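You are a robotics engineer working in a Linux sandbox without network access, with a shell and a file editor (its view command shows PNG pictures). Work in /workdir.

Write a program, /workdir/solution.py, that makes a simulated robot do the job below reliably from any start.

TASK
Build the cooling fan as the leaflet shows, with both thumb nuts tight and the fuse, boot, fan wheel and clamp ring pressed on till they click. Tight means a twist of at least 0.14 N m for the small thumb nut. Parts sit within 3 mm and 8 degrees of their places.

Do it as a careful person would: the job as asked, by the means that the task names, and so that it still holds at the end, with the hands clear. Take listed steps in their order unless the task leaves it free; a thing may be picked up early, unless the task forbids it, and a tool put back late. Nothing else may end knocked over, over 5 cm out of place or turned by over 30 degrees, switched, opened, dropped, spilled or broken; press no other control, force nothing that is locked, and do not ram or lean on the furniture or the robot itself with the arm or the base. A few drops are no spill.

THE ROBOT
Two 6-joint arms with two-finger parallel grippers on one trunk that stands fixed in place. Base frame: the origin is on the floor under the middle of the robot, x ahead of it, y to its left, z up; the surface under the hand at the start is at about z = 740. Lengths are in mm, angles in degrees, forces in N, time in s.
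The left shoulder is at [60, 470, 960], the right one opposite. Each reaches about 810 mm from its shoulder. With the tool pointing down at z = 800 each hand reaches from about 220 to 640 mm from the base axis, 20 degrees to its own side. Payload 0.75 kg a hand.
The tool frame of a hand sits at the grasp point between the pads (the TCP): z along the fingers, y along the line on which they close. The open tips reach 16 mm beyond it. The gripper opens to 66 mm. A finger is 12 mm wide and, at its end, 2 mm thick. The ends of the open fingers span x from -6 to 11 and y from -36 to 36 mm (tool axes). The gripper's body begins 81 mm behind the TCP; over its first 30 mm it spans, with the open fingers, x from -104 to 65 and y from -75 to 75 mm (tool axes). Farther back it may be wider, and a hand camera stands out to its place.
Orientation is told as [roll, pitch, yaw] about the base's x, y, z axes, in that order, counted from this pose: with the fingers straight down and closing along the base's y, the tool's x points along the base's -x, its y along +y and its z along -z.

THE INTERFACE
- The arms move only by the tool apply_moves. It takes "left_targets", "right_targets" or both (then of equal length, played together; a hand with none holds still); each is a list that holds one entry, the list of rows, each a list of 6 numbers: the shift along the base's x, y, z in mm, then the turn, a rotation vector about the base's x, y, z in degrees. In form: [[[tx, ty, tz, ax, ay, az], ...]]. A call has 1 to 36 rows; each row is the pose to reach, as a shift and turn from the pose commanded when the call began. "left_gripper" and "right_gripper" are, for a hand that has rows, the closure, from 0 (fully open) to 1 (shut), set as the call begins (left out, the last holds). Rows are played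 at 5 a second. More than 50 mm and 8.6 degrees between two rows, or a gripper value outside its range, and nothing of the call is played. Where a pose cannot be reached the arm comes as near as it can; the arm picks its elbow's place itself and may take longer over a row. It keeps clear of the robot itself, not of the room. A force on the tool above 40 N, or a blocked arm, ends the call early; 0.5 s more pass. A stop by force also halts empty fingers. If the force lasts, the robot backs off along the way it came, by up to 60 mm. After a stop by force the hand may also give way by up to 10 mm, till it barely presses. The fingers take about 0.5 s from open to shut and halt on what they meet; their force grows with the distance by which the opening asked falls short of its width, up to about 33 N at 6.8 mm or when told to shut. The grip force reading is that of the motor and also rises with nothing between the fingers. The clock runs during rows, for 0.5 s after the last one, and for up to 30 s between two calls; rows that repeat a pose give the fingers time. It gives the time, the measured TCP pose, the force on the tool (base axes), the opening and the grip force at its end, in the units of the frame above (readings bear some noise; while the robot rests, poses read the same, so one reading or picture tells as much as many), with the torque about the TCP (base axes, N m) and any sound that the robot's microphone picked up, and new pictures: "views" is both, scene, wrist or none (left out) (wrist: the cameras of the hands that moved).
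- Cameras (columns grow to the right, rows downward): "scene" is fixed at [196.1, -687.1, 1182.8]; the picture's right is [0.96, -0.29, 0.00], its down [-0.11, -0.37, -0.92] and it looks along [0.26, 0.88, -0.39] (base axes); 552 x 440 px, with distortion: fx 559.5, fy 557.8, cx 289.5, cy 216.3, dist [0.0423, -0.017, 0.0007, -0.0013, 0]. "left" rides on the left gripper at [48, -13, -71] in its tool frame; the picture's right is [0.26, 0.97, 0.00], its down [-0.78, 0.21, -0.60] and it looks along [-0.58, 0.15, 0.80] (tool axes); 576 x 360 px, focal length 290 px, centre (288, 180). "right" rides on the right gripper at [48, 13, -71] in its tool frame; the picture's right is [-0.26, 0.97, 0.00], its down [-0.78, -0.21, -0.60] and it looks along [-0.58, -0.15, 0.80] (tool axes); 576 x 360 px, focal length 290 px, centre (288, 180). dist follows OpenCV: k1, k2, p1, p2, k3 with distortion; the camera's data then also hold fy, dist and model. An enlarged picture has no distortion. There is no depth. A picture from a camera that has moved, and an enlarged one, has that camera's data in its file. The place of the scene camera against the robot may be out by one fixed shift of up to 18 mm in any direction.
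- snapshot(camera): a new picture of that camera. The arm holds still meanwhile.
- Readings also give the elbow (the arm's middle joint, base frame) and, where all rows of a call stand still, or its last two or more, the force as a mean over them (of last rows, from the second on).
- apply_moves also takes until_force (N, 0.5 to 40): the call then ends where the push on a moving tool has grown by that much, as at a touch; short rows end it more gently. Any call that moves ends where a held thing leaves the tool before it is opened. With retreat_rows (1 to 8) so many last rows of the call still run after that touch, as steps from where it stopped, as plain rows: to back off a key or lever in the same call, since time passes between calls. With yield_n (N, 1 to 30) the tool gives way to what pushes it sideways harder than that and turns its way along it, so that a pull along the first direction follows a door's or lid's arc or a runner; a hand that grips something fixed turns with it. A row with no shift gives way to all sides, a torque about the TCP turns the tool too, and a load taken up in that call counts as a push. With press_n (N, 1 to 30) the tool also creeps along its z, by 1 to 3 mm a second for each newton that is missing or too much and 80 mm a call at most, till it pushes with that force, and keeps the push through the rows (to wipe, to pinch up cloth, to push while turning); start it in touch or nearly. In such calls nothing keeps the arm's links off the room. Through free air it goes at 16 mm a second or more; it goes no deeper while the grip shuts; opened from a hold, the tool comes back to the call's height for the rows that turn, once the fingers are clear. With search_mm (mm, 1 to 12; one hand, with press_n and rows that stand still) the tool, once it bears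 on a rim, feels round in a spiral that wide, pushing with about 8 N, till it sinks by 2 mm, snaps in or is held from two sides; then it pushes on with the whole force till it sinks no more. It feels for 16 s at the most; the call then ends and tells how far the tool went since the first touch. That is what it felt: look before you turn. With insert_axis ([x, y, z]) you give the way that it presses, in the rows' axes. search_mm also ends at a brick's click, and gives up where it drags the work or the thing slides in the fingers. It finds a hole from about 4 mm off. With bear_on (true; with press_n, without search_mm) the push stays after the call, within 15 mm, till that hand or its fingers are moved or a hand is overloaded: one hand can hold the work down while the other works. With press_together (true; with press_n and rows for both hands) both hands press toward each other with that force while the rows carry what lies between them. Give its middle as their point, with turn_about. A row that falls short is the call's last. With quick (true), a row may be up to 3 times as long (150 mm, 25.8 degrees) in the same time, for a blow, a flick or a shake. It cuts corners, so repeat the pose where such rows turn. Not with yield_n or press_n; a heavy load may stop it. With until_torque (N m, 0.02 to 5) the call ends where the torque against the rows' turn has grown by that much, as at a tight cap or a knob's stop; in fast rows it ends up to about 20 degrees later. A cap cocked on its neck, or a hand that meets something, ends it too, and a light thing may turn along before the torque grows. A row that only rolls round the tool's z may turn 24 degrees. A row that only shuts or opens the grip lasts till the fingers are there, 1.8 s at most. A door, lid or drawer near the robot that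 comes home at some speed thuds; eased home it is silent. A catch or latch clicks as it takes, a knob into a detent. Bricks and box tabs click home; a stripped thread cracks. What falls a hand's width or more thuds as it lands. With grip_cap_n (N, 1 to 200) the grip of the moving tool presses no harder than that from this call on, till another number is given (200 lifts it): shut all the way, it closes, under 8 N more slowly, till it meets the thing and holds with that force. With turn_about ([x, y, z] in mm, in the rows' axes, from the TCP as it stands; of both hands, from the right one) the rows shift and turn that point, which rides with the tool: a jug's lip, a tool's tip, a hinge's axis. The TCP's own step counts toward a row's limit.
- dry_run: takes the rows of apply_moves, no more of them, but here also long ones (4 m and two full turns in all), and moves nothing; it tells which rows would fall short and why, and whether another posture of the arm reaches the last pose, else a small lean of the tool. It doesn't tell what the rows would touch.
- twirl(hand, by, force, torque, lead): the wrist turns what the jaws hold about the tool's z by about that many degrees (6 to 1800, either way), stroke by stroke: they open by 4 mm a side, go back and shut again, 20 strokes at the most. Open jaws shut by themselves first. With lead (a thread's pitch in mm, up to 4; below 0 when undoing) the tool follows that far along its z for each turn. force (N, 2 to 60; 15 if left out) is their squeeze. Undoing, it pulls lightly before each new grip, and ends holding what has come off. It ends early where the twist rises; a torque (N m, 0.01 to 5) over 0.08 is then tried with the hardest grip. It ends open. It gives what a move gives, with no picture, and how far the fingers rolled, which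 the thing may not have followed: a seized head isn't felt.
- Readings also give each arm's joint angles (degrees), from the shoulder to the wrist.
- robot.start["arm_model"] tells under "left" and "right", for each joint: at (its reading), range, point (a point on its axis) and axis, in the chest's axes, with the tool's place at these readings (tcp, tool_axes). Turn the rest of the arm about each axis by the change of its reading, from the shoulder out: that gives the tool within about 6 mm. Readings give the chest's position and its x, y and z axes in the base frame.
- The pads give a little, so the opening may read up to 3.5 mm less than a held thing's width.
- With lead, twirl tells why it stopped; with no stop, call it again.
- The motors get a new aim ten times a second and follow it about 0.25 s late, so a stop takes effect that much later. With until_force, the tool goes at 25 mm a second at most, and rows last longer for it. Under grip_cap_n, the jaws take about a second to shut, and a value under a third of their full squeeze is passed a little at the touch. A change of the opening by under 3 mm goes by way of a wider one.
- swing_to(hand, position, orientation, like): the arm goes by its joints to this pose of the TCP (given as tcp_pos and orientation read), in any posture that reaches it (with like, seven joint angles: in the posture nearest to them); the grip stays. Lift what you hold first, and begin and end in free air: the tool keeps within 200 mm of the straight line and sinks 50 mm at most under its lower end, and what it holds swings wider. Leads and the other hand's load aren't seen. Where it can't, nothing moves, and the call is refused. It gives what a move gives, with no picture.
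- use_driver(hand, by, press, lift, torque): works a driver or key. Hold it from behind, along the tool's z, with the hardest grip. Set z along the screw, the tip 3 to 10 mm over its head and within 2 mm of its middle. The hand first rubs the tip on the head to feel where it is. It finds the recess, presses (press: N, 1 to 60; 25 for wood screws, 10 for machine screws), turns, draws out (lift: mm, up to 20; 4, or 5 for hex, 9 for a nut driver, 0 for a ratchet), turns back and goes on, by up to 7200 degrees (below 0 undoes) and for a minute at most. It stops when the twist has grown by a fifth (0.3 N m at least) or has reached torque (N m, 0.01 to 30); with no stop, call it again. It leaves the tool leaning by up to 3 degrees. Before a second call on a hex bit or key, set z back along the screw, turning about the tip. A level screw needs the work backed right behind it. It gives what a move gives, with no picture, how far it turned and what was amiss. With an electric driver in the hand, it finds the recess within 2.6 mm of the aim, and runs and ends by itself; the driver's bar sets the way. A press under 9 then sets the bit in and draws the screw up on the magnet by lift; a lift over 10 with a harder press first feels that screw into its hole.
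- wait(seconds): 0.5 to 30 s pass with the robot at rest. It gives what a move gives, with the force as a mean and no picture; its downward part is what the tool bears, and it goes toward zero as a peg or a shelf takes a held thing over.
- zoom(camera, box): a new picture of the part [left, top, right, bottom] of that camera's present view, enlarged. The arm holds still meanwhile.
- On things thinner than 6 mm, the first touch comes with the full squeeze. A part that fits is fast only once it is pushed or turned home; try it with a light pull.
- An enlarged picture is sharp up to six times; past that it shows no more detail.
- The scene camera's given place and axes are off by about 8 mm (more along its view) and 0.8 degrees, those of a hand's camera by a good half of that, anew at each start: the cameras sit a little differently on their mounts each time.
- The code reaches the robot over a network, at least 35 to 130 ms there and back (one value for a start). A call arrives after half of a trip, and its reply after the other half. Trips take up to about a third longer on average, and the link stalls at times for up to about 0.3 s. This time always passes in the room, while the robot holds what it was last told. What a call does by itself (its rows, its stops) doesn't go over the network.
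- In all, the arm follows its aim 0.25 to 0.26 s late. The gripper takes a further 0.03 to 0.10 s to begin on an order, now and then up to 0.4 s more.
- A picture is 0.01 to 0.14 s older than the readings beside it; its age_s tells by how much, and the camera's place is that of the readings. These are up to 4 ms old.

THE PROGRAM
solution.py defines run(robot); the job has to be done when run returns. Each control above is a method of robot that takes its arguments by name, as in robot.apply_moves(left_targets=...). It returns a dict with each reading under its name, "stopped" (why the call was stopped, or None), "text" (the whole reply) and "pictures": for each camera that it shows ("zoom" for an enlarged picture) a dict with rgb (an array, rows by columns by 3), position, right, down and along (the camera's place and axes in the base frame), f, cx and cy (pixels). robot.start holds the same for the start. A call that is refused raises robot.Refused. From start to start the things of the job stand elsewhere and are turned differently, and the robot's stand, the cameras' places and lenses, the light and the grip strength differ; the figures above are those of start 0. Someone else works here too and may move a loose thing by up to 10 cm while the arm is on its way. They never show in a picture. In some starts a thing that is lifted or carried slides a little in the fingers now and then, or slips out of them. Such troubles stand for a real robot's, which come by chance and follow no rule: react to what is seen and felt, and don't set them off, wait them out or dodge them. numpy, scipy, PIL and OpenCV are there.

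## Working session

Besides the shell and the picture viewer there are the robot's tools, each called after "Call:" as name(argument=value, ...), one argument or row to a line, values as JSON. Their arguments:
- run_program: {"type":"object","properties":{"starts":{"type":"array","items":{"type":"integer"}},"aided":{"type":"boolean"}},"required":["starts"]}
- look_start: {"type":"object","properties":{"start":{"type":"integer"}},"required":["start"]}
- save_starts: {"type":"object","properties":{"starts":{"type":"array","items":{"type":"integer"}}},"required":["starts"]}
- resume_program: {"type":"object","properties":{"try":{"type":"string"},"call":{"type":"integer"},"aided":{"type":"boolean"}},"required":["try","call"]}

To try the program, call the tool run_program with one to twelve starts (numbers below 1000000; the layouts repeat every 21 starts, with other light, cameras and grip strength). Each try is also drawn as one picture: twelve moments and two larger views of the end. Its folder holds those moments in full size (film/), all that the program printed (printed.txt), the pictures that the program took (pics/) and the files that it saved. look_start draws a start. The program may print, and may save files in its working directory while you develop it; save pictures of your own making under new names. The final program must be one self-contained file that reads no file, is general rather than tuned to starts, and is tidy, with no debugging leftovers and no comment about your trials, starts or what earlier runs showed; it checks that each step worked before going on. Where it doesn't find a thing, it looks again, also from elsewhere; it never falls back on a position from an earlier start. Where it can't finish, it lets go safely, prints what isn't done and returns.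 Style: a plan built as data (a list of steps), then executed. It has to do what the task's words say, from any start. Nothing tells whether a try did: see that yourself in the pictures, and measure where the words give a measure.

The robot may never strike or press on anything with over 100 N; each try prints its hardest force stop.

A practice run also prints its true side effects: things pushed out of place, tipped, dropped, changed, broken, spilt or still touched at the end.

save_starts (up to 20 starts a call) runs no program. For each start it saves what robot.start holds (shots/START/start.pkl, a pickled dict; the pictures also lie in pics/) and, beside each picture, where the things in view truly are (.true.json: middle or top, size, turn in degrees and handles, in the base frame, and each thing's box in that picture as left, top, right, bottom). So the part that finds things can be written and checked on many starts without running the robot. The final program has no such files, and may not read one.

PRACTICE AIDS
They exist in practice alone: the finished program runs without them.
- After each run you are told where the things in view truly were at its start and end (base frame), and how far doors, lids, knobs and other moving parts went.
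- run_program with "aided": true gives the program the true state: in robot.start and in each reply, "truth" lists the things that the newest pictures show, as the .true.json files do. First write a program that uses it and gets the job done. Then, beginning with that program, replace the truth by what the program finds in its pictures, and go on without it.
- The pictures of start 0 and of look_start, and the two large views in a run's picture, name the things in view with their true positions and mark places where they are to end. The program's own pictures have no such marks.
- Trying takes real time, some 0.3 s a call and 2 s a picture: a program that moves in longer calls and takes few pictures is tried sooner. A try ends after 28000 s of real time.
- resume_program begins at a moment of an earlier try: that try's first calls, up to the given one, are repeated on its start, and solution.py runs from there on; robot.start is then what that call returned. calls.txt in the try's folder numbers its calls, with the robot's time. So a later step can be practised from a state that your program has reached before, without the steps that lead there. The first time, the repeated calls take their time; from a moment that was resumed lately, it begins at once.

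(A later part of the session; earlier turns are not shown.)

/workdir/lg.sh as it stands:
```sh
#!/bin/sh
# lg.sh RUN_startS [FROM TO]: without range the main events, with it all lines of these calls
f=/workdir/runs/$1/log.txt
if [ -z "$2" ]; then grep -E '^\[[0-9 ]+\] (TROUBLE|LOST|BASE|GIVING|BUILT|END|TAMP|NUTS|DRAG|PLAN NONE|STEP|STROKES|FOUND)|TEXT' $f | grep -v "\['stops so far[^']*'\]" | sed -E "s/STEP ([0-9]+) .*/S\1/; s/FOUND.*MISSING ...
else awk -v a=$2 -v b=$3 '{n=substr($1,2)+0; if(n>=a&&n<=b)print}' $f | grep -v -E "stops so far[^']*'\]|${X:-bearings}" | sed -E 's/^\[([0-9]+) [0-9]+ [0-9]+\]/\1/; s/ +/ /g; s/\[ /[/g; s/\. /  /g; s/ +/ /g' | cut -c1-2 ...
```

View /tmp/a.png

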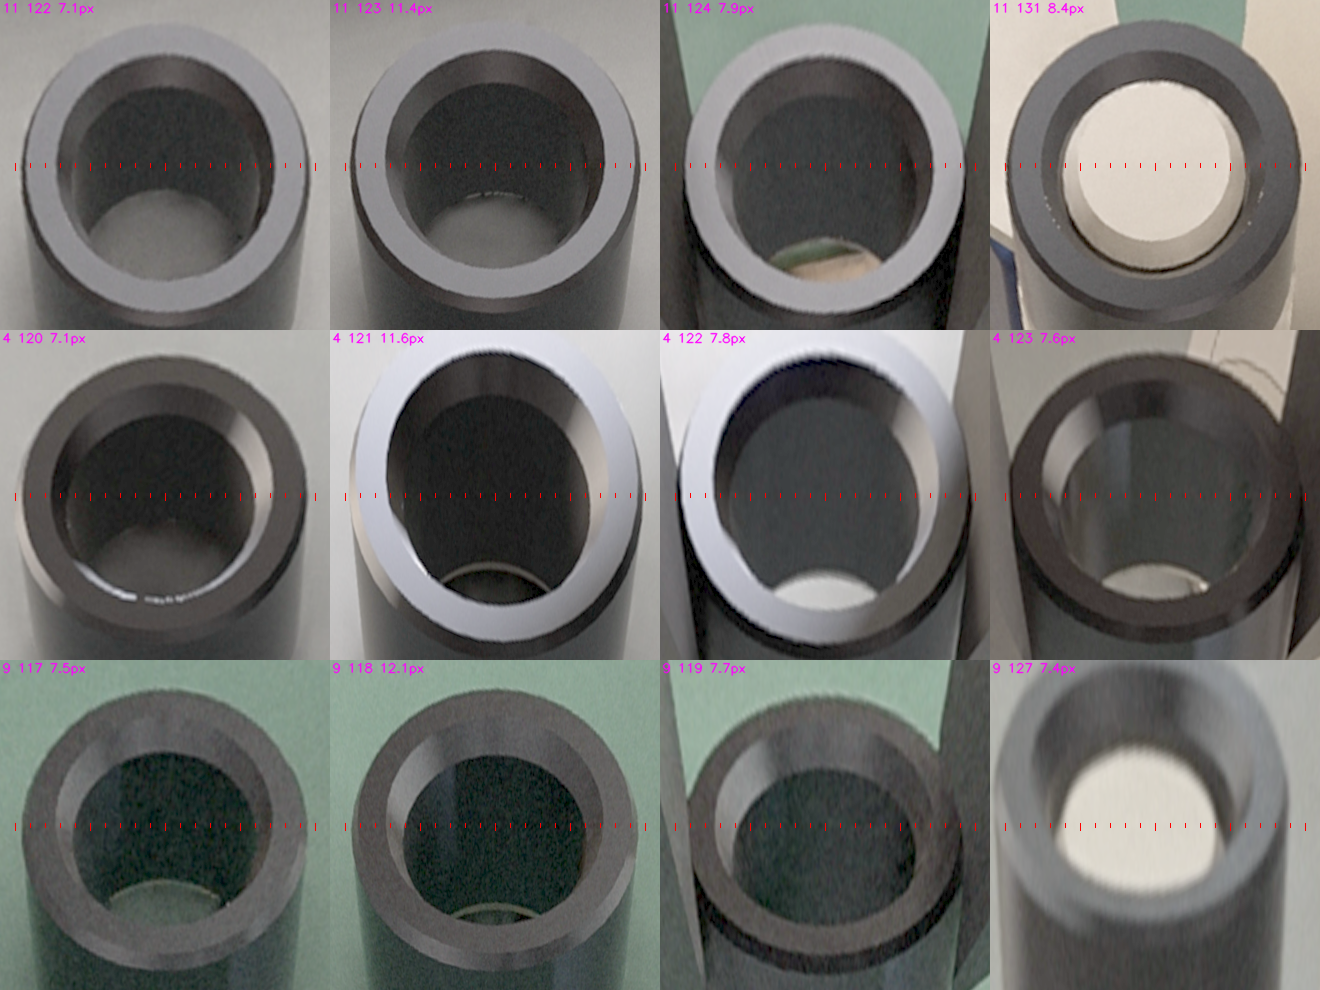

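```bash
cd /workdir; cat src/50_arm.py; sed -n '1137,1147p' runs/036_start11/calls.txt; tail -5 runs/036_start11/printed.txt
```

```text
# ---------------------------------------------------------------------------
# An arm: its sag and friction, the error of its readings, its camera
# ---------------------------------------------------------------------------

JOINT_LOW = np.array([-110, -45, 27, -165, 8, -172])
JOINT_HIGH = np.array([110, 70, 160, 165, 120, 172])
# By how many degrees the joints trail their orders. The sag and a part of the friction grow with the arm's outreach.
FRICTION = np.array([0.14, 0.1, 0.2, 0.2, 0.22, 0.18])
SAG = np.array([0, 1.3, 0.5, 0, 0, 0])
FRICTION_PER_SAG = np.array([0, 0.64, 0.42, 0, 0, 0])
STIFFNESS = np.array([1.15, 3.1, 4.0, 1.2, 1.6, 0.13])
SIDEWAYS = np.array([1, 1, 0.3, 0.25, 0.25, 0.25])

# The error of the readings: joint offsets, shoulder shift, flex, tool offset, and a rest that holds only nearby.
OFFSETS, STAND, FLEX, TOOL, NEARBY = slice(0, 6), slice(6, 9), 9, slice(10, 16), slice(16, 22)
ERROR_SPREAD = np.r_[1, 0.8, 1.5, 2.5, 2.5, 2.5, 16, 16, 6, 0.8, [0.5] * 3, [0.3] * 3, [0.7] * 3, [0.2] * 3]


class Trouble(Exception):
    """Something didn't go as planned; weight tells how much of the patience for a step that uses up."""

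    def __init__(self, message, weight=1.0):
        super().__init__(message)
        self.weight = weight


class Stopped(Trouble):
    """The robot cut a move short."""


def joint_margin(joints):
    """How many degrees the joints are inside their working range."""
    return np.minimum(joints - JOINT_LOW, JOINT_HIGH - joints).min(-1)


def leaning(azimuth, lean):
    """The tool's axes with the fingers leaning from straight down toward an azimuth, closing across it."""
    return turn(0, 0, azimuth) @ turn(0, -lean, 0) @ TOOL_DOWN


def outreach(joints):
    """How far the wrist is out, as a share of the usual working distance."""
    upper, lower = np.radians(joints[..., 1] + ELBOW_OFFSET), np.radians(joints[..., 1] + joints[..., 2])
    return (UPPER_ARM * np.sin(upper) + FOREARM * np.sin(lower)) / 520


def carried(offset):
    """Turns the nudge of a pose into that of a pose which rides with it, so far off."""
    matrix = np.eye(6)
    matrix[:3, 3:] = np.radians(np.cross(np.eye(3), offset)).T
    return matrix


def line_to(start, goal, stride):
    """Poses along the straight way, about stride mm apart and closer toward the end."""
    step = difference(goal, start)
    count = int(np.ceil(max(norm(step[:3]), 5 * norm(step[3:]), 0.1) / stride * 1.5))
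    return [nudged(start, step * (1 - (1 - k / count) ** 1.5)) for k in range(1, count + 1)]


class Arm:
    def __init__(self, robot, name):
        side = 1 if name == "left" else -1
        self.robot, self.name, self.side = robot, name, side
        self.stand = shift(60, 470 * side, 960)
        self.shoulder = self.stand
        self.mount = placed(turn(0, 0, -90 - 14.8 * side) @ turn(36.63, 0, 0) @ turn(0, 0, 180), (48, -13 * side, -71))
        self.error, self.doubt = np.zeros(22), np.diag(ERROR_SPREAD ** 2.0)
        self.way, self.clicks = 0.0, 0
        self.other = self.part = self.held = self.pinch = None
        self.lens = Picture(robot.start["pictures"][name], self.mount)
        self.read(robot.start)
        self.ordered = self.joints - SAG / 2
        self.order_is_known = False

    def read(self, reply):
        pose = shift(reply[f"{self.name}_tcp_pos"])
        pose[:3, :3] = Rotation.from_euler("xyz", reply[f"{self.name}_orientation"], degrees=True).as_matrix()
        self.joints = inverse(inv(self.stand) @ pose @ TOOL_DOWN)
        self.width = float(reply[f"{self.name}_gripper_width"])
        self.force = np.array(reply[f"{self.name}_wrist_force"], float)
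        self.torque = np.array(reply[f"{self.name}_torque"], float)
        self.reply = reply

    def call(self, control, **arguments):
        try:
            reply = getattr(self.robot, control)(**arguments)
        except self.robot.Refused as refusal:
            raise Trouble(f"the robot refused a move: {refusal}") from refusal
        self.clicks += any(sound in reply["text"] for sound in ("snap", "click"))
        self.read(reply)
        self.other.read(reply)

    # Where the hand truly is

    def pose_at(self, joints, error=None):
        error = self.error if error is None else error
        true = joints + error[OFFSETS] + np.eye(6)[1] * error[FLEX] * outreach(joints)
        return nudged(shift(error[STAND]) @ self.shoulder @ forward(true) @ nudged(np.eye(4), error[TOOL]), error[NEARBY])

    def joints_for(self, poses):
        poses, nearby = np.array(poses), self.error[NEARBY]
        poses[..., :3, 3] -= nearby[:3]
        poses[..., :3, :3] = turn(-nearby[3:])[:3, :3] @ poses[..., :3, :3]
        true = inverse(inv(shift(self.error[STAND]) @ self.shoulder) @ poses @ inv(nudged(np.eye(4), self.error[TOOL])))
        joints = true - self.error[OFFSETS]
        joints[..., 1] -= self.error[FLEX] * outreach(joints)
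        return joints

    @property
    def pose(self):
        return self.pose_at(self.joints)

    def shape(self, width=None):
        return hand_shape(round(self.width if width is None else width, 1), self.side)

    def balls(self, joints=None):
        """Balls (x, y, z, radius) that enclose the hand, the forearm and the load."""
        joints = self.joints if joints is None else joints
        pose = self.pose_at(joints)
        upper = self.shoulder @ turn(0, 0, joints[0]) @ turn(0, joints[1] + ELBOW_OFFSET, 0)
        forearm = np.linspace(apply(pose, -HAND_LENGTH * UP), apply(upper, UPPER_ARM * UP), 6)[1:]
        balls = [np.c_[apply(pose, HAND_BALLS[:, :3]), HAND_BALLS[:, 3]], np.c_[forearm, [52] * 5]]
        if self.part:
            balls.append([*apply(pose @ self.held, self.part.shape.middle), self.part.shape.radius])
        return np.vstack(balls)

    def error_rates(self):
        here = self.pose
        return np.array([difference(self.pose_at(self.joints, self.error + step), here)
                         for step in 0.01 * np.eye(len(self.error))]).T / 0.01

    def scene_doubt(self):
        """The covariance of the kit's pose as the hand's camera sees it."""
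        rates, to_kit = self.error_rates(), carried(-self.pose[:3, 3])
        return to_kit @ (rates @ self.doubt @ rates.T + np.linalg.inv(sureness(0.2, 0.05))) @ to_kit.T

    def learn(self, seen, noise):
        """Take in that the hand was seen at a pose, with that covariance."""
        before = self.error
        for _ in range(2):
            rates = self.error_rates()
            gain = self.doubt @ rates.T @ np.linalg.inv(rates @ self.doubt @ rates.T + noise)
            self.error = before + gain @ (difference(seen, self.pose) + rates @ (self.error - before))
        self.doubt = self.doubt - gain @ rates @ self.doubt
        self.doubt = (self.doubt + self.doubt.T) / 2

    def forget(self, travel):
        self.way += travel
        keep = np.ones(len(self.error))
        keep[NEARBY] = np.exp(-travel / 150)
        self.error = self.error * keep
        self.doubt = self.doubt * np.outer(keep, keep) + np.diag((1 - keep ** 2 + 3e-7 * travel) * ERROR_SPREAD ** 2)

    # Seeing

    def screens(self, camera):
        return [(fingers(round(self.width, 1)), camera @ inv(self.mount)), (self.other.shape(), self.other.pose)]

    def picture(self, raw):
        return Picture(raw, self.pose @ self.mount, self.screens(self.pose @ self.mount))

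    def snapshot(self):
        self.way = 0.0
        return self.picture(self.robot.snapshot(camera=self.name)["pictures"][self.name])

    def view_from(self, pose, width):
        """What the camera would take in from a pose of the hand."""
        view = copy.copy(self.lens)
        view.camera, view.screens = pose @ self.mount, [(fingers(round(width, 1)), pose)]
        return view

    def zoom(self, points, margin):
        """An enlarged picture of some points, with a margin in mm."""
        view = self.view_from(self.pose, self.width)
        pixels = np.clip(view.project(points), 0, view.size)
        wanted = np.ptp(pixels, axis=0) + 2 * margin * view.scale(np.mean(points, 0))
        size = view.size * np.clip(np.ceil(72 * max(wanted / view.size)), 12, 60) / 72
        corner = np.clip((pixels.min(0) + pixels.max(0) - size) / 2, 0, view.size - size).round()
        box = np.r_[corner, corner + size].round().astype(int).tolist()
        return self.picture(self.robot.zoom(camera=self.name, box=box)["pictures"]["zoom"])

    def mosaic(self, wide):
        """A wide picture in three times the detail, put together from enlarged ones that are brought to its exposure."""
        step, tiles = wide.size // 3, []
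        for top, left in itertools.product(range(0, wide.size[1], step[1]), range(0, wide.size[0], step[0])):
            right, bottom = (step + (left, top)).tolist()
            tile = self.robot.zoom(camera=self.name, box=[left, top, right, bottom])["pictures"]["zoom"]["rgb"]
            small, coarse = cv2.resize(tile, step, interpolation=cv2.INTER_AREA), wide.rgb[top:bottom, left:right]
            unclipped = small.max(2) < 245
            gain = (coarse[unclipped].sum(0) + 1.0) / (small[unclipped].sum(0) + 1.0)
            tiles.append(np.where(tile < 245, np.minimum(tile * gain, 255), cv2.resize(coarse, wide.size)))
        cx, cy = 3 * (wide.centre + 0.5)
        rgb = np.vstack([np.hstack(tiles[first:first + 3]) for first in (0, 3, 6)])
        return Picture({"rgb": rgb, "f": 3 * wide.focal, "cx": cx, "cy": cy}, wide.camera, wide.screens)

    def find_mount(self, raws):
        """See from the open fingers in some pictures how the camera sits on the hand."""
        shape, steps = fingers(round(self.width, 1)), []
        for picture in (Picture(raw, self.mount) for raw in raws):
            starts = slide(shape, [shift(self.mount[:3, 2] * depth) for depth in range(-18, 19, 3)], picture, 10, 0.8)
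            fit = best_fit(refine(shape, pose, [picture], sureness(4, 0.3), 1.5, anchor=np.eye(4)) for _, pose in starts[:2])
            steps.append((*difference(fit.pose, np.eye(4)), fit.score ** 12))
        steps = np.array(steps)
        self.mount = inv(nudged(np.eye(4), np.average(steps[:, :6], 0, steps[:, 6] + 1e-30))) @ self.mount

    # Moving

    def send(self, orders, width=None, **options):
        """Order a row of joint angles, and an opening."""
        if width is not None:
            options[f"{self.name}_gripper"] = float(np.clip(1 - width / FULL_WIDTH, 0, 1))
        rows, last = [], self.ordered
        for order in np.clip(orders, JOINT_LOW - 5, JOINT_HIGH + 3):
            step = difference(forward(order), forward(last))
            count = int(max(norm(step[:3]) / 46, norm(step[3:]) / 8.2) / (3 if options.get("quick") else 1)) + 1
            rows += list(np.linspace(last, order, count + 1)[1:])
            last = order
        for first in range(0, len(rows), 36):
            origin, before, batch = forward(self.ordered), forward(self.joints), rows[first:first + 36]
            options[f"{self.name}_targets"] = [[difference(forward(row), origin).tolist() for row in batch]]
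            self.call("apply_moves", **options)
            self.ordered = batch[-1]
            self.forget(norm(difference(forward(self.joints), before) * (1, 1, 1, 3, 3, 3)) + 1)
            if self.reply["stopped"] or "out of reach" in self.reply["text"]:
                self.ordered, self.order_is_known = self.joints - SAG / 4, False
                raise Stopped(f"the {self.name} arm was stopped: {self.reply['stopped'] or 'out of reach'}")

    def strain(self, point, force, joints=None):
        """By how much the orders must lead for a frame on the tool to push with a force."""
        rates = joint_rates(self.joints if joints is None else joints, point)[:3]
        return np.degrees(force) / 1000 @ self.shoulder[:3, :3] @ rates / STIFFNESS

    def drag(self, joints):
        """How far the joints sag in a posture, and how much farther friction lets them trail either way."""
        sag = SAG * outreach(joints)
        if self.part and self.part.kind.weight:
            sag = sag + self.strain(self.held, -self.part.kind.weight * UP, joints)
        return sag, FRICTION + FRICTION_PER_SAG * abs(sag)

    def follow(self, path, width=None, touching=False, strain=0.0, **options):
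        """Lead the joints along a path, with each order ahead of its joint by the friction.

        Orders count from the ones before, so a miss in free air is taken as a sign of where they have got to.
        """
        last, orders = self.joints, []
        slack = self.ordered + self.drag(last)[0] - last
        for joints in np.array(path) + strain:
            sag, friction = self.drag(joints)
            slack, way = np.clip(slack, -1.3 * friction, 1.3 * friction), np.sign(joints - last)
            slack += way * np.maximum(friction - way * slack, 0) * np.clip(abs(joints - last) / 0.08, 0, 0.95)
            orders.append(joints - sag + slack)
            last = joints
        self.send(orders, width, **options)
        if not touching:
            self.ordered = self.ordered + 0.35 * np.clip(self.joints - last - slack + np.clip(slack, -friction, friction), -0.8, 0.8)

    def glide(self, goal, stride=12.0, width=None, touching=False):
        self.follow(self.joints_for(line_to(self.pose, goal, stride)), width, touching)

    def edge_toward(self, goal, point, weights, touching=False, push=0.0):
        """One fine step of a frame that rides with the tool. Joints move only where that is worth their friction."""
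        miss = difference(goal, self.pose @ point) * weights
        rates = np.kron(np.eye(2), self.shoulder[:3, :3]) @ joint_rates(self.joints, point) * np.c_[weights]
        sag, friction = self.drag(self.joints)
        slack, steps = np.clip(self.ordered + sag - self.joints, -friction, friction), []
        for moving in itertools.product((0, 1), repeat=6):
            used = rates * moving
            step = np.linalg.solve(used.T @ used + 0.02 * np.eye(6), used.T @ miss)
            scatter = (0.02 + 0.1 * abs(np.sign(step) * friction - slack)) * np.linalg.norm(used, axis=0)
            steps.append((norm(miss - used @ step) ** 2 + norm(scatter) ** 2, step))
        self.follow([self.joints + min(steps[1:], key=lambda entry: entry[0])[1]], None, touching, self.strain(point, -push * UP))

    def settle(self, goal, point, within, tries=4, weights=SIDEWAYS):
        """Bring a frame that rides with the tool to the goal. Gives the weighted miss."""
        for attempt in range(tries + 1):
            miss = norm(difference(goal, self.pose @ point) * weights)
            if miss < within or attempt == tries:
                return miss
            self.edge_toward(goal, point, weights)

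    def grip(self, width, **options):
        """Set the opening and leave the orders as they are."""
        self.send([self.ordered], width, **options)

    def swing_to(self, joints):
        """Go through free air to joint angles, by a move that also fixes what is ordered."""
        pose = self.stand @ forward(joints)
        orientation = Rotation.from_matrix((pose @ TOOL_DOWN)[:3, :3]).as_euler("xyz", degrees=True)
        self.call("swing_to", hand=self.name, position=pose[:3, 3].tolist(), orientation=orientation.tolist(),
                  like=self.reply[f"{self.name}_joint angles"])
        self.ordered, self.order_is_known = joints, True
        self.forget(100)
1137 1458.8 s apply_moves
1138 1459.7 s apply_moves
1139 1460.6 s apply_moves
1140 1461.7 s wait
1141 1461.9 s snapshot
1142 1462.0 s zoom
1143 1462.2 s zoom
1144 1463.8 s apply_moves
1145 1465.3 s apply_moves
1146 1467.1 s apply_moves
1147 1468.3 s wait
built
```

```bash
cd /workdir; grep -E "FOUND" runs/036_start1/log.txt | cut -c1-600; X='bearings|edge|glide|travel' N=60 ./lg.sh 036_start1 470 645
```

```text
[128 72 118] FOUND fan wheel [ -84. -339.   13.] T1; stator [ 20. 173.  19.] T2; gold bracket [-157.  144.    6.] T11; thumb nut [-134. -233.   12.] T2; thumb nut [-124. -191.   12.] T1; fuse [-199. -220.   -3.] T1; boot [ 145. -217.   -6.] T95; grommet [-124.  223.    5.] T2; grommet [-156.   70.   -4.] T90; clamp ring [  -1. -137.    5.] T2; silver bracket [-80. 146.   6.] T0; rotor [-210.  -55.    4.] T89; collar [40.  4. 26.] T55 MISSING []
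[520 471 456] FOUND collar [138. 258.   6.] T43 MISSING []
[586 521 499] FOUND  MISSING []
[638 550 537] FOUND collar [-45. 317.  -7.] T5 MISSING []
471 grip 11.2 -> 11.1 0.1 moved [1.1 -0.2 -0.3 0 -0.2 -0.1]
473 CHECKPOINT 6
477 refit o047 rotor sc 0.70 sh 0.75 gr -0.8 [-12.2 -0.1 29.9] tilt 1 [0.6 0.1] yaw -93.0 moved [0.5 -0.2 0.4 -0.1 0.6 -0 ] TRUE d[0 -0 -0.] T0 z[30 112.]
477 check_seat -> 0.5423450390444344
477 STEP 7 put the collar on the shaft
478 CHECKPOINT 7
478 PLAN NONE collar [37 4 23.3] tilt 55 [46.9 0.7] yaw 3.9
478 LOST collar [40 4 26.]
478 TROUBLE Trouble('there is no way to take the collar') ['carry_out', 'action', 'fit_part', 'make_room']
480 CHECKPOINT 7
520 refit o048 gold bracket sc 0.72 sh 0.42 gr -1.1 [-155.6 144.8 -6 ] tilt 11 [-9.9 -4.7] yaw 113.8 moved [-0.4 0.6 -1.4 1.9 0.6 0.5] TRUE d[-1 1 -2.] T11 z[-13 24.]
520 refit o049 boot sc 0.74 sh 0.61 gr 0.2 [151.8 -216.6 -5.9] tilt 93 [-56.9 -5.5] yaw 25.6 moved [-1.2 -0.4 -0.5 -0.6 1.9 1.9] TRUE d[1 -1 1.] T90 z[-12 -1.]
520 refit o050 clamp ring sc 0.80 sh 1.00 gr -0.2 [-0.6 -136.2 -0.2] tilt 3 [-2.1 -1.7] yaw 5.6 moved [-0.1 0.2 -0.3 0.2 -0.3 -0 ] TRUE d[0 -0 0.] T0 z[0 9.]
520 refit o051 clamp ring sc 0.74 sh 0.90 gr -1.5 [-0.3 -138 -0.9] tilt 2 [-1.6 0.8] yaw 4.9 moved [0.3 -1.6 -1.1 -2.2 0.1 -0.1] TRUE d[1 -2 -0.] T0 z[0 9.]
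520 refit o052 clamp ring sc 0.78 sh 0.62 gr -0.9 [-0.6 -137.3 -1 ] tilt 3 [-3 0.2] yaw 4.7 moved [-0 -0.8 -1.2 -1.7 -1.3 -0.1] TRUE d[0 -1 -1.] T0 z[0 9.]
520 refit o053 collar sc 0.31 sh 0.75 gr 2.9 [-15.4 -2 54.5] tilt 9 [-8.8 0.3] yaw 0.3 moved [-3.2 -2.2 -1.9 -0.3 -8.9 0 ] TRUE d[29 -318 66.] T0 z[-12 -4.]
520 FOUND collar [138 258 6.] T43 MISSING []
521 CHECKPOINT 7
521 PLAN collar [138 258 6.] T43 left (0, 0, 5.7) az -24 lean 33 -> [-12 0 56.] T0 az -15 lean 75 [-56 63 61 103 43 -125.] 4.0 0.4s
525 refit o054 fan wheel sc 0.00 sh 0.00 gr 0.0 [-83.6 -339.8 -11.4] tilt 1 [-0.1 0.9] yaw 9.3 moved [0 0 -3.6 0 0 0 ] TRUE d[-2 -2 1.] T0 z[-12 29.]
525 inspect -> False
527 refit o055 gold bracket sc 0.00 sh 0.00 gr 0.0 [-155.2 144.2 -4.8] tilt 11 [-10.5 -2.7] yaw 113.3 moved [0 0 -0.2 0 0 0 ] TRUE d[-1 1 -0.] T11 z[-13 24.]
527 inspect -> False
529 refit o056 thumb nut sc 0.00 sh 0.00 gr 0.0 [-133.8 -232.8 0.2] tilt 2 [0.4 -2.2] yaw -29.2 moved [0 0 -2.4 0 0 0 ] TRUE d[-1 -2 1.] T0 z[0 19.]
529 inspect -> False
531 refit o057 thumb nut sc 0.00 sh 0.00 gr 0.0 [-123.7 -191.5 0.1] tilt 1 [-0.2 0.9] yaw -0.6 moved [0 0 -2.5 0 0 0 ] TRUE d[-1 -2 1.] T0 z[0 19.]
531 inspect -> False
533 refit o058 fuse sc 0.00 sh 0.00 gr 0.0 [-198.8 -220.5 -11.9] tilt 1 [0.5 0.8] yaw 22.0 moved [0 0 -0.3 0 0 0 ] TRUE d[-1 -1 1.] T0 z[-12 5.]
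533 inspect -> False
535 refit o059 boot sc 0.00 sh 0.00 gr 0.0 [153 -216.3 -5 ] tilt 95 [-57 -3.5] yaw 20.6 moved [0 0 0.5 0 0 0 ] TRUE d[3 -1 1.] T90 z[-12 -1.]
535 inspect -> False
537 refit o060 clamp ring sc 0.00 sh 0.00 gr 0.0 [-0.6 -136.4 0 ] tilt 2 [-1.7 -1.5] yaw 4.7 moved [0 0 -0.1 0 0 0 ] TRUE d[0 -1 1.] T0 z[0 9.]
537 inspect -> False
539 refit o061 collar sc 0.42 sh 1.00 gr -0.5 [130.2 243.6 0.3] tilt 45 [40.5 -0.2] yaw -3.0 moved [-5.1 -14.1 -2.9 1 1.5 -1 ] TRUE d[178 -72 11.] T0 z[-12 -4.]
539 TROUBLE Trouble('the collar lies otherwise than it seemed') ['carry_out', 'action', 'fit_part', 'pick', 'grasp', 'look']
541 CHECKPOINT 7
541 PLAN collar [133 244 3.] T45 left (0, 0, 5.7) az -31 lean 27 -> [-12 0 56.] T0 az -30 lean 70 [-51 57 71 124 28 41.] 4.0 2.1s
545 refit o062 collar sc 0.17 sh 1.00 gr 3.1 [136.2 242.3 1.9] tilt 40 [36.5 -0.8] yaw -2.8 moved [5.9 -1.3 1.6 0.5 -5.5 -0.5] TRUE d[184 -74 13.] T0 z[-12 -4.]
545 inspect -> False
545 LOST collar [133 244 3.]
545 TROUBLE Trouble("the collar isn't where it was") ['carry_out', 'action', 'fit_part', 'pick', 'grasp', 'look', 'keep_in_sight']
547 CHECKPOINT 7
586 refit o063 gold bracket sc 0.61 sh 0.44 gr -0.9 [-156 143.2 -5 ] tilt 11 [-9 -6.1] yaw 113.8 moved [-0.8 -1 -0.4 3.3 1.5 0.5] TRUE d[-2 -1 -1.] T11 z[-13 24.]
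586 refit o064 collar sc 0.47 sh 0.97 gr -0.7 [-8.8 0.1 104.1] tilt 17 [10.8 -13.1] yaw 1.0 moved [3.4 -0.1 47.7 13.3 10.9 0 ] TRUE d[37 -317 116.] T0 z[-12 -4.]
586 FOUND MISSING []
587 CHECKPOINT 7
587 TAMP right az 0 lean 35
594 refit o065 collar sc 0.39 sh 0.71 gr -2.0 [-9.3 -3.7 87.9] tilt 8 [8.1 -1.5] yaw -0.8 moved [2.9 -3.9 31.5 1.5 8.1 -0 ] TRUE d[36 -320 100.] T0 z[-12 -4.]
597 refit o066 collar sc 0.38 sh 0.72 gr -2.5 [-9.7 -3.7 88.2] tilt 8 [8.3 -1.3] yaw -0.5 moved [2.5 -3.8 31.8 1.4 8.3 0 ] TRUE d[36 -320 100.] T0 z[-12 -4.]
597 LOST collar [-12 0 60.]
597 TROUBLE Trouble("the collar isn't on its seat") ['carry_out', 'action', 'fit_part', 'bed_down', 'is_home', 'check_seat']
599 CHECKPOINT 7
638 refit o067 gold bracket sc 0.74 sh 0.57 gr -1.3 [-155.5 145.6 -4.7] tilt 13 [-8.5 -9.6] yaw 113.2 moved [-0.3 1.4 -0.1 7 2.1 -0.1] TRUE d[-1 1 -0.] T11 z[-13 24.]
638 refit o068 gold bracket sc 0.73 sh 0.44 gr -1.1 [-155.2 144.9 -5.7] tilt 11 [-10.1 -4.8] yaw 113.2 moved [0 0.7 -1.1 2.1 0.4 -0.1] TRUE d[-1 1 -1.] T11 z[-13 24.]
638 refit o069 thumb nut sc 0.71 sh 0.48 gr -0.5 [-122.8 -189 -0.2] tilt 0 [0.4 -0.2] yaw 0.1 moved [0.9 2.5 -2.8 1.1 0.6 -0 ] TRUE d[0 -0 0.] T0 z[0 19.]
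638 refit o070 boot sc 0.85 sh 0.64 gr -2.2 [153.5 -216.5 -8.4] tilt 90 [-57.1 -4.7] yaw 98.2 moved [0.5 -0.2 -3 1.7 5.6 1.2] TRUE d[3 -1 -1.] T90 z[-12 -1.]
638 refit o071 boot sc 0.89 sh 0.57 gr -0.5 [151.5 -215.1 -7.3] tilt 89 [-57.1 -4.7] yaw -108.5 moved [-1.5 1.2 -1.9 -3.3 5.5 1 ] TRUE d[1 0 -0.] T90 z[-12 -1.]
638 refit o072 clamp ring sc 0.77 sh 1.00 gr -0.1 [-1.2 -136 0.1] tilt 3 [-3.5 0 ] yaw 3.3 moved [-0.6 0.4 -0.1 -1.5 -1.8 -0.1] TRUE d[-0 -0 1.] T0 z[0 9.]
638 refit o073 clamp ring sc 0.77 sh 1.00 gr -0.2 [-1.4 -135.6 -0.7] tilt 3 [-2.4 -2.3] yaw 5.7 moved [-0.8 0.8 -0.9 0.8 -0.7 0 ] TRUE d[-1 0 -0.] T0 z[0 9.]
638 refit o074 collar sc 0.31 sh 0.91 gr 1.9 [-13.8 -1.9 56.5] tilt 1 [-0.7 -1.3] yaw -0.2 moved [-1 -2.3 0.1 1.3 -0.7 -0 ] TRUE d[31 -318 68.] T0 z[-12 -4.]
```

```bash
cd /workdir; sed -n '/^def missing/,$p' src/70_find.py | head -5; grep -n "^def \|^class " src/70_find.py src/60_world.py src/65_plan.py; sed -n '105,319p' src/70_find.py
```

```text
def missing(world):
    return [kind for kind, count in KIT.items() for _ in range(count - sum(part.kind is kind for part in world.parts))]


def find_parts(world, pictures):
src/70_find.py:6:def aimed(arm, focus, azimuth, slope, distance):
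src/70_find.py:14:def facing(arm, focus, swerve, slope, distance):
src/70_find.py:19:def scene_picture(world, raw):
src/70_find.py:25:def spot_kit(world, picture):
src/70_find.py:32:def find_kit(world):
src/70_find.py:49:def calibrate(world, arm):
src/70_find.py:75:def get_ready(world, _):
src/70_find.py:84:def bench_cells(world, step, height=7.0):
src/70_find.py:92:def outlooks(world, wanted, count, distance):
src/70_find.py:111:def overlook(world, wanted, count, distance):
src/70_find.py:120:def clutter_at(picture, points):
src/70_find.py:130:def tints_at(picture, points, around):
src/70_find.py:136:def likeness(tints, colour, on_top=True):
src/70_find.py:143:def likely_spots(world, shape, pictures):
src/70_find.py:168:def colour_match(shape, pose, picture, screens):
src/70_find.py:184:def views_of(point, radius, pictures, screens):
src/70_find.py:191:def verified(shape, pose, floor, first, pictures, screens):
src/70_find.py:209:def rocked(shape, pose, picture, screens):
src/70_find.py:223:def can_lie(world, part, but):
src/70_find.py:231:def fit_near(world, kind, spot, pictures, but=None):
src/70_find.py:253:def missing(world):
src/70_find.py:257:def find_parts(world, pictures):
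src/70_find.py:274:def refit(world, part, pictures, reach, prior):
src/70_find.py:285:def fit_over(world, part, pictures, seat, height):
src/70_find.py:291:def forget_moved(world, pictures):
src/70_find.py:300:def search(world, step):
src/60_world.py:7:class Part:
src/60_world.py:35:def ball_gap(first, second):
src/60_world.py:40:class World:
src/60_world.py:187:def gap(shape, pose, cloud):
src/60_world.py:202:def home(arm):
src/60_world.py:206:def joint_path(corners, stride):
src/60_world.py:215:def raised(arm, joints, height):
src/60_world.py:220:def trunk_gap(arm, joints):
src/60_world.py:226:def room_at(arm, joints, width, cloud):
src/60_world.py:232:def clashes(arm, path):
src/60_world.py:238:def route(world, arm, goal, width):
src/60_world.py:262:def travel(world, arm, goal, width=None, insist=True):
src/65_plan.py:11:class Hold:
src/65_plan.py:18:class Move:
src/65_plan.py:30:class Step:
src/65_plan.py:48:def holds_of(kind):
src/65_plan.py:53:def backed(tool, distance):
src/65_plan.py:60:def posture_cost(arm, tools):
src/65_plan.py:71:def crowding(room):
src/65_plan.py:75:def hand_gaps(arm, width, tools, cloud):
src/65_plan.py:80:def hold_cost(kind, index, side):
src/65_plan.py:89:def table_cost(arm, kind, hold, pose, cloud):
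src/65_plan.py:104:def seat_cost(arm, hold, seat, step, cloud):
src/65_plan.py:117:def free_spots(world, part):
src/65_plan.py:131:def stops(world, part):
src/65_plan.py:139:def plan_move(world, part, step):
src/65_plan.py:197:def cheapest_way(costs, goals):
        chosen.append(int(np.argmax(sharpness @ need)))
        need *= 1 - 0.7 * sharpness[chosen[-1]]
        sharpness *= [[0.6 if norm(view.eye - views[chosen[-1]].eye) < 90 else 1] for view in views]
    return sorted((posts[index] for index in chosen), key=lambda post: (post[0].side, post[0].side * post[1][1, 3]))


def overlook(world, wanted, count, distance):
    pictures = []
    for arm, tool in outlooks(world, wanted, count, distance):
        travel(world, arm, arm.joints_for(tool), FULL_WIDTH)
        world.pause()
        pictures.append(arm.mosaic(world.look((arm, None, 0))[0]))
    return pictures


def clutter_at(picture, points):
    """How much the edges around some points run in all directions, as they do on a part and not along the board."""
    shrink = 2 ** round(np.log2(picture.focal / 400))
    ways = picture.edge_field(shrink)[..., :2]
    strength = np.linalg.norm(ways, axis=2, keepdims=True)
    around = cv2.GaussianBlur(np.dstack([ways, strength]) * strength, (0, 0), 5)
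    around = cv2.remap(around, (picture.project(points) / shrink).astype(np.float32), None, cv2.INTER_LINEAR)
    return around[..., 2] - np.hypot(around[..., 0], around[..., 1])


def tints_at(picture, points, around):
    """The brightness, redness and blueness at some points, set against the table as the ground around them tells it."""
    tints, grounds = (np.log(picture.colours(each) + 8) @ [[0, 1, 0], [1, -1, -1], [0, 0, 1]] for each in (points, around))
    return tints - np.median(grounds - np.outer(ground(around) == 0, TINTS["green"][:3]), 0)


def likeness(tints, colour, on_top=True):
    """How well tints suit a colour. Faces to the side are darker and mirror the ground."""
    *usual, spread = TINTS[colour]
    shade, spreads = ((0, 0, 0), (spread, 0.15, 0.14)) if on_top else ((-0.65, -0.1, -0.02), (0.6, 0.36, 0.2))
    return np.exp(-0.5 * np.linalg.norm((tints - usual - shade) / (spreads + np.abs(usual) * (0, 0.35, 0.3)), axis=-1) ** 4)


def likely_spots(world, shape, pictures):
    """Places on the bench where the pictures show something unknown in the colours of a part, the likeliest first."""
    height = min(np.ptp(shape.cloud[:, 2]) / 2 + 3, 20)
    cells, in_open = bench_cells(world, 4, height)
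    colours, amounts = np.unique(shape.colours, return_counts=True)
    points, known = cells.reshape(-1, 3), [(BASE, world.base), (LEAFLET, np.eye(4)), *world.solids()]
    sums, count = 0, 1e-6
    for picture in pictures:
        seen = picture.shows(points, known)
        if seen.any():
            tints = tints_at(picture, points, points[seen]).reshape(cells.shape)
            layers = [np.log(clutter_at(picture, cells) + 0.002), *[likeness(tints, colour) for colour in colours]]
            sums, count = sums + np.dstack(layers) * seen.reshape(*in_open.shape, 1), count + seen.reshape(*in_open.shape, 1)
    taken = np.vstack([LEAFLET.cloud, *[part.cloud for part in world.parts if not part.fitted]])
    in_open &= (count[..., 0] >= 1) & (cKDTree(taken[:, :2]).query(cells[..., :2], distance_upper_bound=9)[0] > 5)
    means = sums / count
    clutter = np.clip(np.exp(means[..., :1]) - 0.04, 0, 0.15) * in_open[..., None]
    odds = np.atleast_3d(cv2.GaussianBlur(clutter * (means[..., 1:] + 0.02), (0, 0), 0.4 + shape.radius / 12))
    odds = (odds ** (amounts ** 0.5 / np.sum(amounts ** 0.5))).prod(2) * in_open
    while odds.max() > 0:
        spot = points[odds.argmax()]
        odds[np.linalg.norm((cells - spot)[..., :2], axis=2) < 10 + shape.radius / 3] = 0
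        yield spot - height * UP


def colour_match(shape, pose, picture, screens):
    """How well the colours where a part would be suit the part."""
    around = apply(pose, shape.middle) + np.vstack([spokes(9, 2) * (shape.radius + more) for more in (6, 14, 25, 40, 90)])
    around[:, 2] = ground(around) + 0.5
    around = around[picture.shows(around, screens) & (around[:, 0] < BOARD_X[1])]
    points, normals = apply(pose, shape.skin[:, :3]), shape.skin[:, 3:] @ pose[:3, :3].T
    shows = (unit(picture.eye - points) * normals).sum(1) > 0.3
    shows[shows] = picture.shows((points + normals)[shows], [*screens, (shape, pose)])
    if len(around) < 5 or shows.sum() < 5:
        return 0.3
    tints, colours, tops = tints_at(picture, points[shows], around), shape.colours[shows], normals[shows, 2] > 0.5
    groups = [likeness(tints[(colours == colour) & (tops == top)], colour, top) for colour, top in set(zip(colours, tops))]
    match = np.average([np.log(0.04 + np.percentile(group, 65)) for group in groups], weights=[len(group) ** 0.5 for group in groups])
    return min(1.0, 1.25 * np.exp(match))


def views_of(point, radius, pictures, screens):
    """The pictures that show the space around a point, the best first."""
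    around = point + np.vstack([spokes(1, 1) * radius * 0.7 + 3 * UP, UP])
    worth = np.array([picture.shows(around, screens).mean() ** 3 * picture.scale(point) for picture in pictures])
    return [pictures[index] for index in np.argsort(-worth) if worth[index] > 0.25 * worth.max()]


def verified(shape, pose, floor, first, pictures, screens):
    """Find from further pictures how far off a part seen in a first one is, and how well it fits there."""
    middle = apply(pose, shape.middle)
    pixel, height = first.project(middle), floor + middle[2] - apply(pose, shape.cloud)[:, 2].min()
    poses = [shift(first.on_level(pixel, height + z) - middle) @ pose for z in (-12, -6, 0, 6, 12)]
    others = views_of(apply(poses[2], shape.middle), shape.radius, [each for each in pictures if each is not first], screens)[:3]
    views, starts = [first, *others], poses[2:3]
    if others:
        across = max(others, key=lambda view: angle_between(view.eye - middle, first.eye - middle))
        starts = [start for _, start in slide(shape, poses, across, 1, 1.2, screens)[:2]]
    fit = best_fit(refine(shape, start, views, sureness(4, 10), 2.5, screens) for start in starts)
    singles = [refine(shape, fit.pose, [view], sureness(1, 0.5), 1, screens) for view in views]
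    scores = np.array([single.score * colour_match(shape, single.pose, view, screens) for single, view in zip(singles, views)])
    weights = np.array([(single.share * view.scale(middle)) ** 2 + 1e-6 for single, view in zip(singles, views)])
    weights[scores.argmin()] *= 0.3 if len(views) > 2 else 1
    return replace(fit, score=np.average(scores, weights=weights) * min(1, 0.5 + 0.35 * sum(single.share ** 2 for single in singles)))


def rocked(shape, pose, picture, screens):
    """Fit a roughly placed part to one picture, tipping it this way and that while that helps."""
    prior = sureness((5, 5, 0.5), 12, picture.camera)
    fit = refine(shape, pose, [picture], prior, 3, screens, stride=2)
    while 0.3 < fit.score < 0.66:
        middle = shift(apply(fit.pose, shape.middle))
        tipped = best_fit(refine(shape, middle @ turn(x, y, 0) @ inv(middle) @ fit.pose, [picture], prior, 3, screens, stride=2)
                          for x, y in ((15, 0), (-15, 0), (0, 15), (0, -15)))
        if tipped.score < fit.score + 0.02:
            break
        fit = tipped
    return fit


def can_lie(world, part, but):
    """Whether a part would rest on something, without being inside anything."""
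    gaps = np.min([part.cloud[:, 2] - TABLE, *[shape.distance(apply(inv(pose), part.cloud)) for shape, pose in world.screens(but)]], 0)
    others = [(LEAFLET, shift(-4, 0, 0)), *world.solids(but)]
    inside = np.mean([shape.distance(apply(inv(pose), part.cloud)) < 2 for shape, pose in others], 1)
    return bool(-6 < gaps.min() < 8 and np.mean(gaps < -0.5) < 0.4 and inside.max() < 0.45)


def fit_near(world, kind, spot, pictures, but=None):
    """The best fit of a kind of part that lies in any way around a spot."""
    shape, screens, fits = kind.shape, [(LEAFLET, np.eye(4)), *world.screens(but)], []
    for picture in views_of(spot, shape.radius, pictures, screens)[:2]:
        rough = []
        for tilt in (*kind.tilts, *kind.leans):
            yaws = np.arange(0, 360 if tilt % 180 else 360 / kind.spins, np.clip(300 / shape.radius, 6, 22.5))
            slid = slide(shape, [kind.lying(spot, yaw, tilt) for yaw in yaws], picture, 0.5 * shape.radius + 6,
                         np.clip(shape.radius / 24, 0.9, 2), stride=2, screened=False)
            rough += sorted(((match * colour_match(shape, pose, picture, screens), pose) for match, pose in slid[:4]),
                            key=lambda entry: -entry[0])[:1 + (shape.radius > 30)]
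        for match, pose in rough:
            if match > max(0.25, 0.65 * max(entry[0] for entry in rough)):
                fit = rocked(shape, pose, picture, screens)
                if fit.score * colour_match(shape, fit.pose, picture, screens) > 0.35:
                    fit = verified(shape, fit.pose, spot[2], picture, pictures, screens)
                    fits += [fit] * can_lie(world, Part(kind, fit.pose), but)
        if best_fit(fits).score > CLEARLY_SEEN:
            break
    return best_fit(fits)


def missing(world):
    return [kind for kind, count in KIT.items() for _ in range(count - sum(part.kind is kind for part in world.parts))]


def find_parts(world, pictures):
    """Look for the missing parts in some pictures: the striking ones first, and those that look alike together."""
    for alike in ((WHEEL,), (STATOR,), (GOLD,), (NUT,), (FUSE,), (BOOT,), (GROMMET, RING), (SILVER,), (ROTOR,), (COLLAR,)):
        if set(alike).isdisjoint(missing(world)):
            continue
        candidates, spots = [], itertools.islice(likely_spots(world, alike[0].shape, pictures), 14)
        for spot in [*spots, None]:
            if spot is not None:
                fit, kind = max(((fit_near(world, kind, spot, pictures), kind) for kind in alike), key=lambda entry: entry[0].score)
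                candidates.append((fit.score, Part(kind, fit.pose)))
            for score, part in sorted(candidates, key=lambda candidate: -candidate[0]):
                if score > (SEEN if spot is None else CLEARLY_SEEN) and part.kind in missing(world) and can_lie(world, part, None):
                    world.parts.append(part)
            if set(alike).isdisjoint(missing(world)):
                break


def refit(world, part, pictures, reach, prior):
    """Fit a part to pictures, starting from what is known of it; the first picture is searched that far."""
    screens = world.screens(part)

    def fitted(pose, slop):
        return refine(part.shape, pose, pictures, prior.information, slop, screens, prior.pose, size_doubt=0.015)

    slid = slide(part.shape, [prior.pose], pictures[0], reach, 0.7, screens)
    return best_fit([fitted(prior.pose, 1.0), *[fitted(pose, slop) for _, pose in slid for slop in (1.0, 2.5)]])


def fit_over(world, part, pictures, seat, height):
    """Fit a part that is on its seat or hangs up to some height over it."""
    return best_fit(refit(world, part, pictures, 3, Fit(shift(0, 0, z) @ seat, information=sureness((0.8, 0.8, 4), 2.5)))
                    for z in np.arange(0, height + 4, 4))


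def forget_moved(world, pictures):
    """Drop the loose parts that some pictures show not to be where they were."""
    for part in [part for part in world.resting() if not part.fitted]:
        views = views_of(part.middle, part.shape.radius, pictures, world.screens(part))[:3]
        fits = [refit(world, part, [view], 5, Fit(part.pose, information=sureness(3, 3))) for view in views if view.scale(part.middle) > 1.7]
        if any(fit.share > 0.8 for fit in fits) and best_fit(fits).score < SEEN:
            world.lose(part)


def search(world, step):
    """Look for the part of a step: around where it was last seen, then all over the bench and from nearer by."""
    kind, seat = step.kind, world.base @ step.seat
    cells, in_open = bench_cells(world, 30)
    cells, wanting = cells[in_open], missing(world).count(kind)
    rounds = [(cells[(abs(cells[:, 1]) < 390) & (cells[:, 0] > -300)], 8, 360), (cells, 12, 280)]
    if kind in world.last_seen:
        rounds.insert(0, (cells[np.argsort(np.linalg.norm((cells - world.last_seen[kind])[:, :2], axis=1))[:50]], 3, 290))
    for wanted, count, distance in rounds:
        pictures = overlook(world, wanted, count, distance)
        forget_moved(world, pictures)
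        views = views_of(apply(seat, kind.shape.middle), kind.shape.radius, pictures, world.screens())[:3]
        if kind in world.last_seen and views:
            fit = fit_over(world, Part(kind, seat), views, seat, step.gates[0])
            if fit.score > SEEN + 0.05:
                world.parts.append(Part(kind, fit.pose))
        find_parts(world, pictures)
        if missing(world).count(kind) < wanting:
            return
    raise Trouble(f"the {kind.name} is nowhere to be seen", 4)
```

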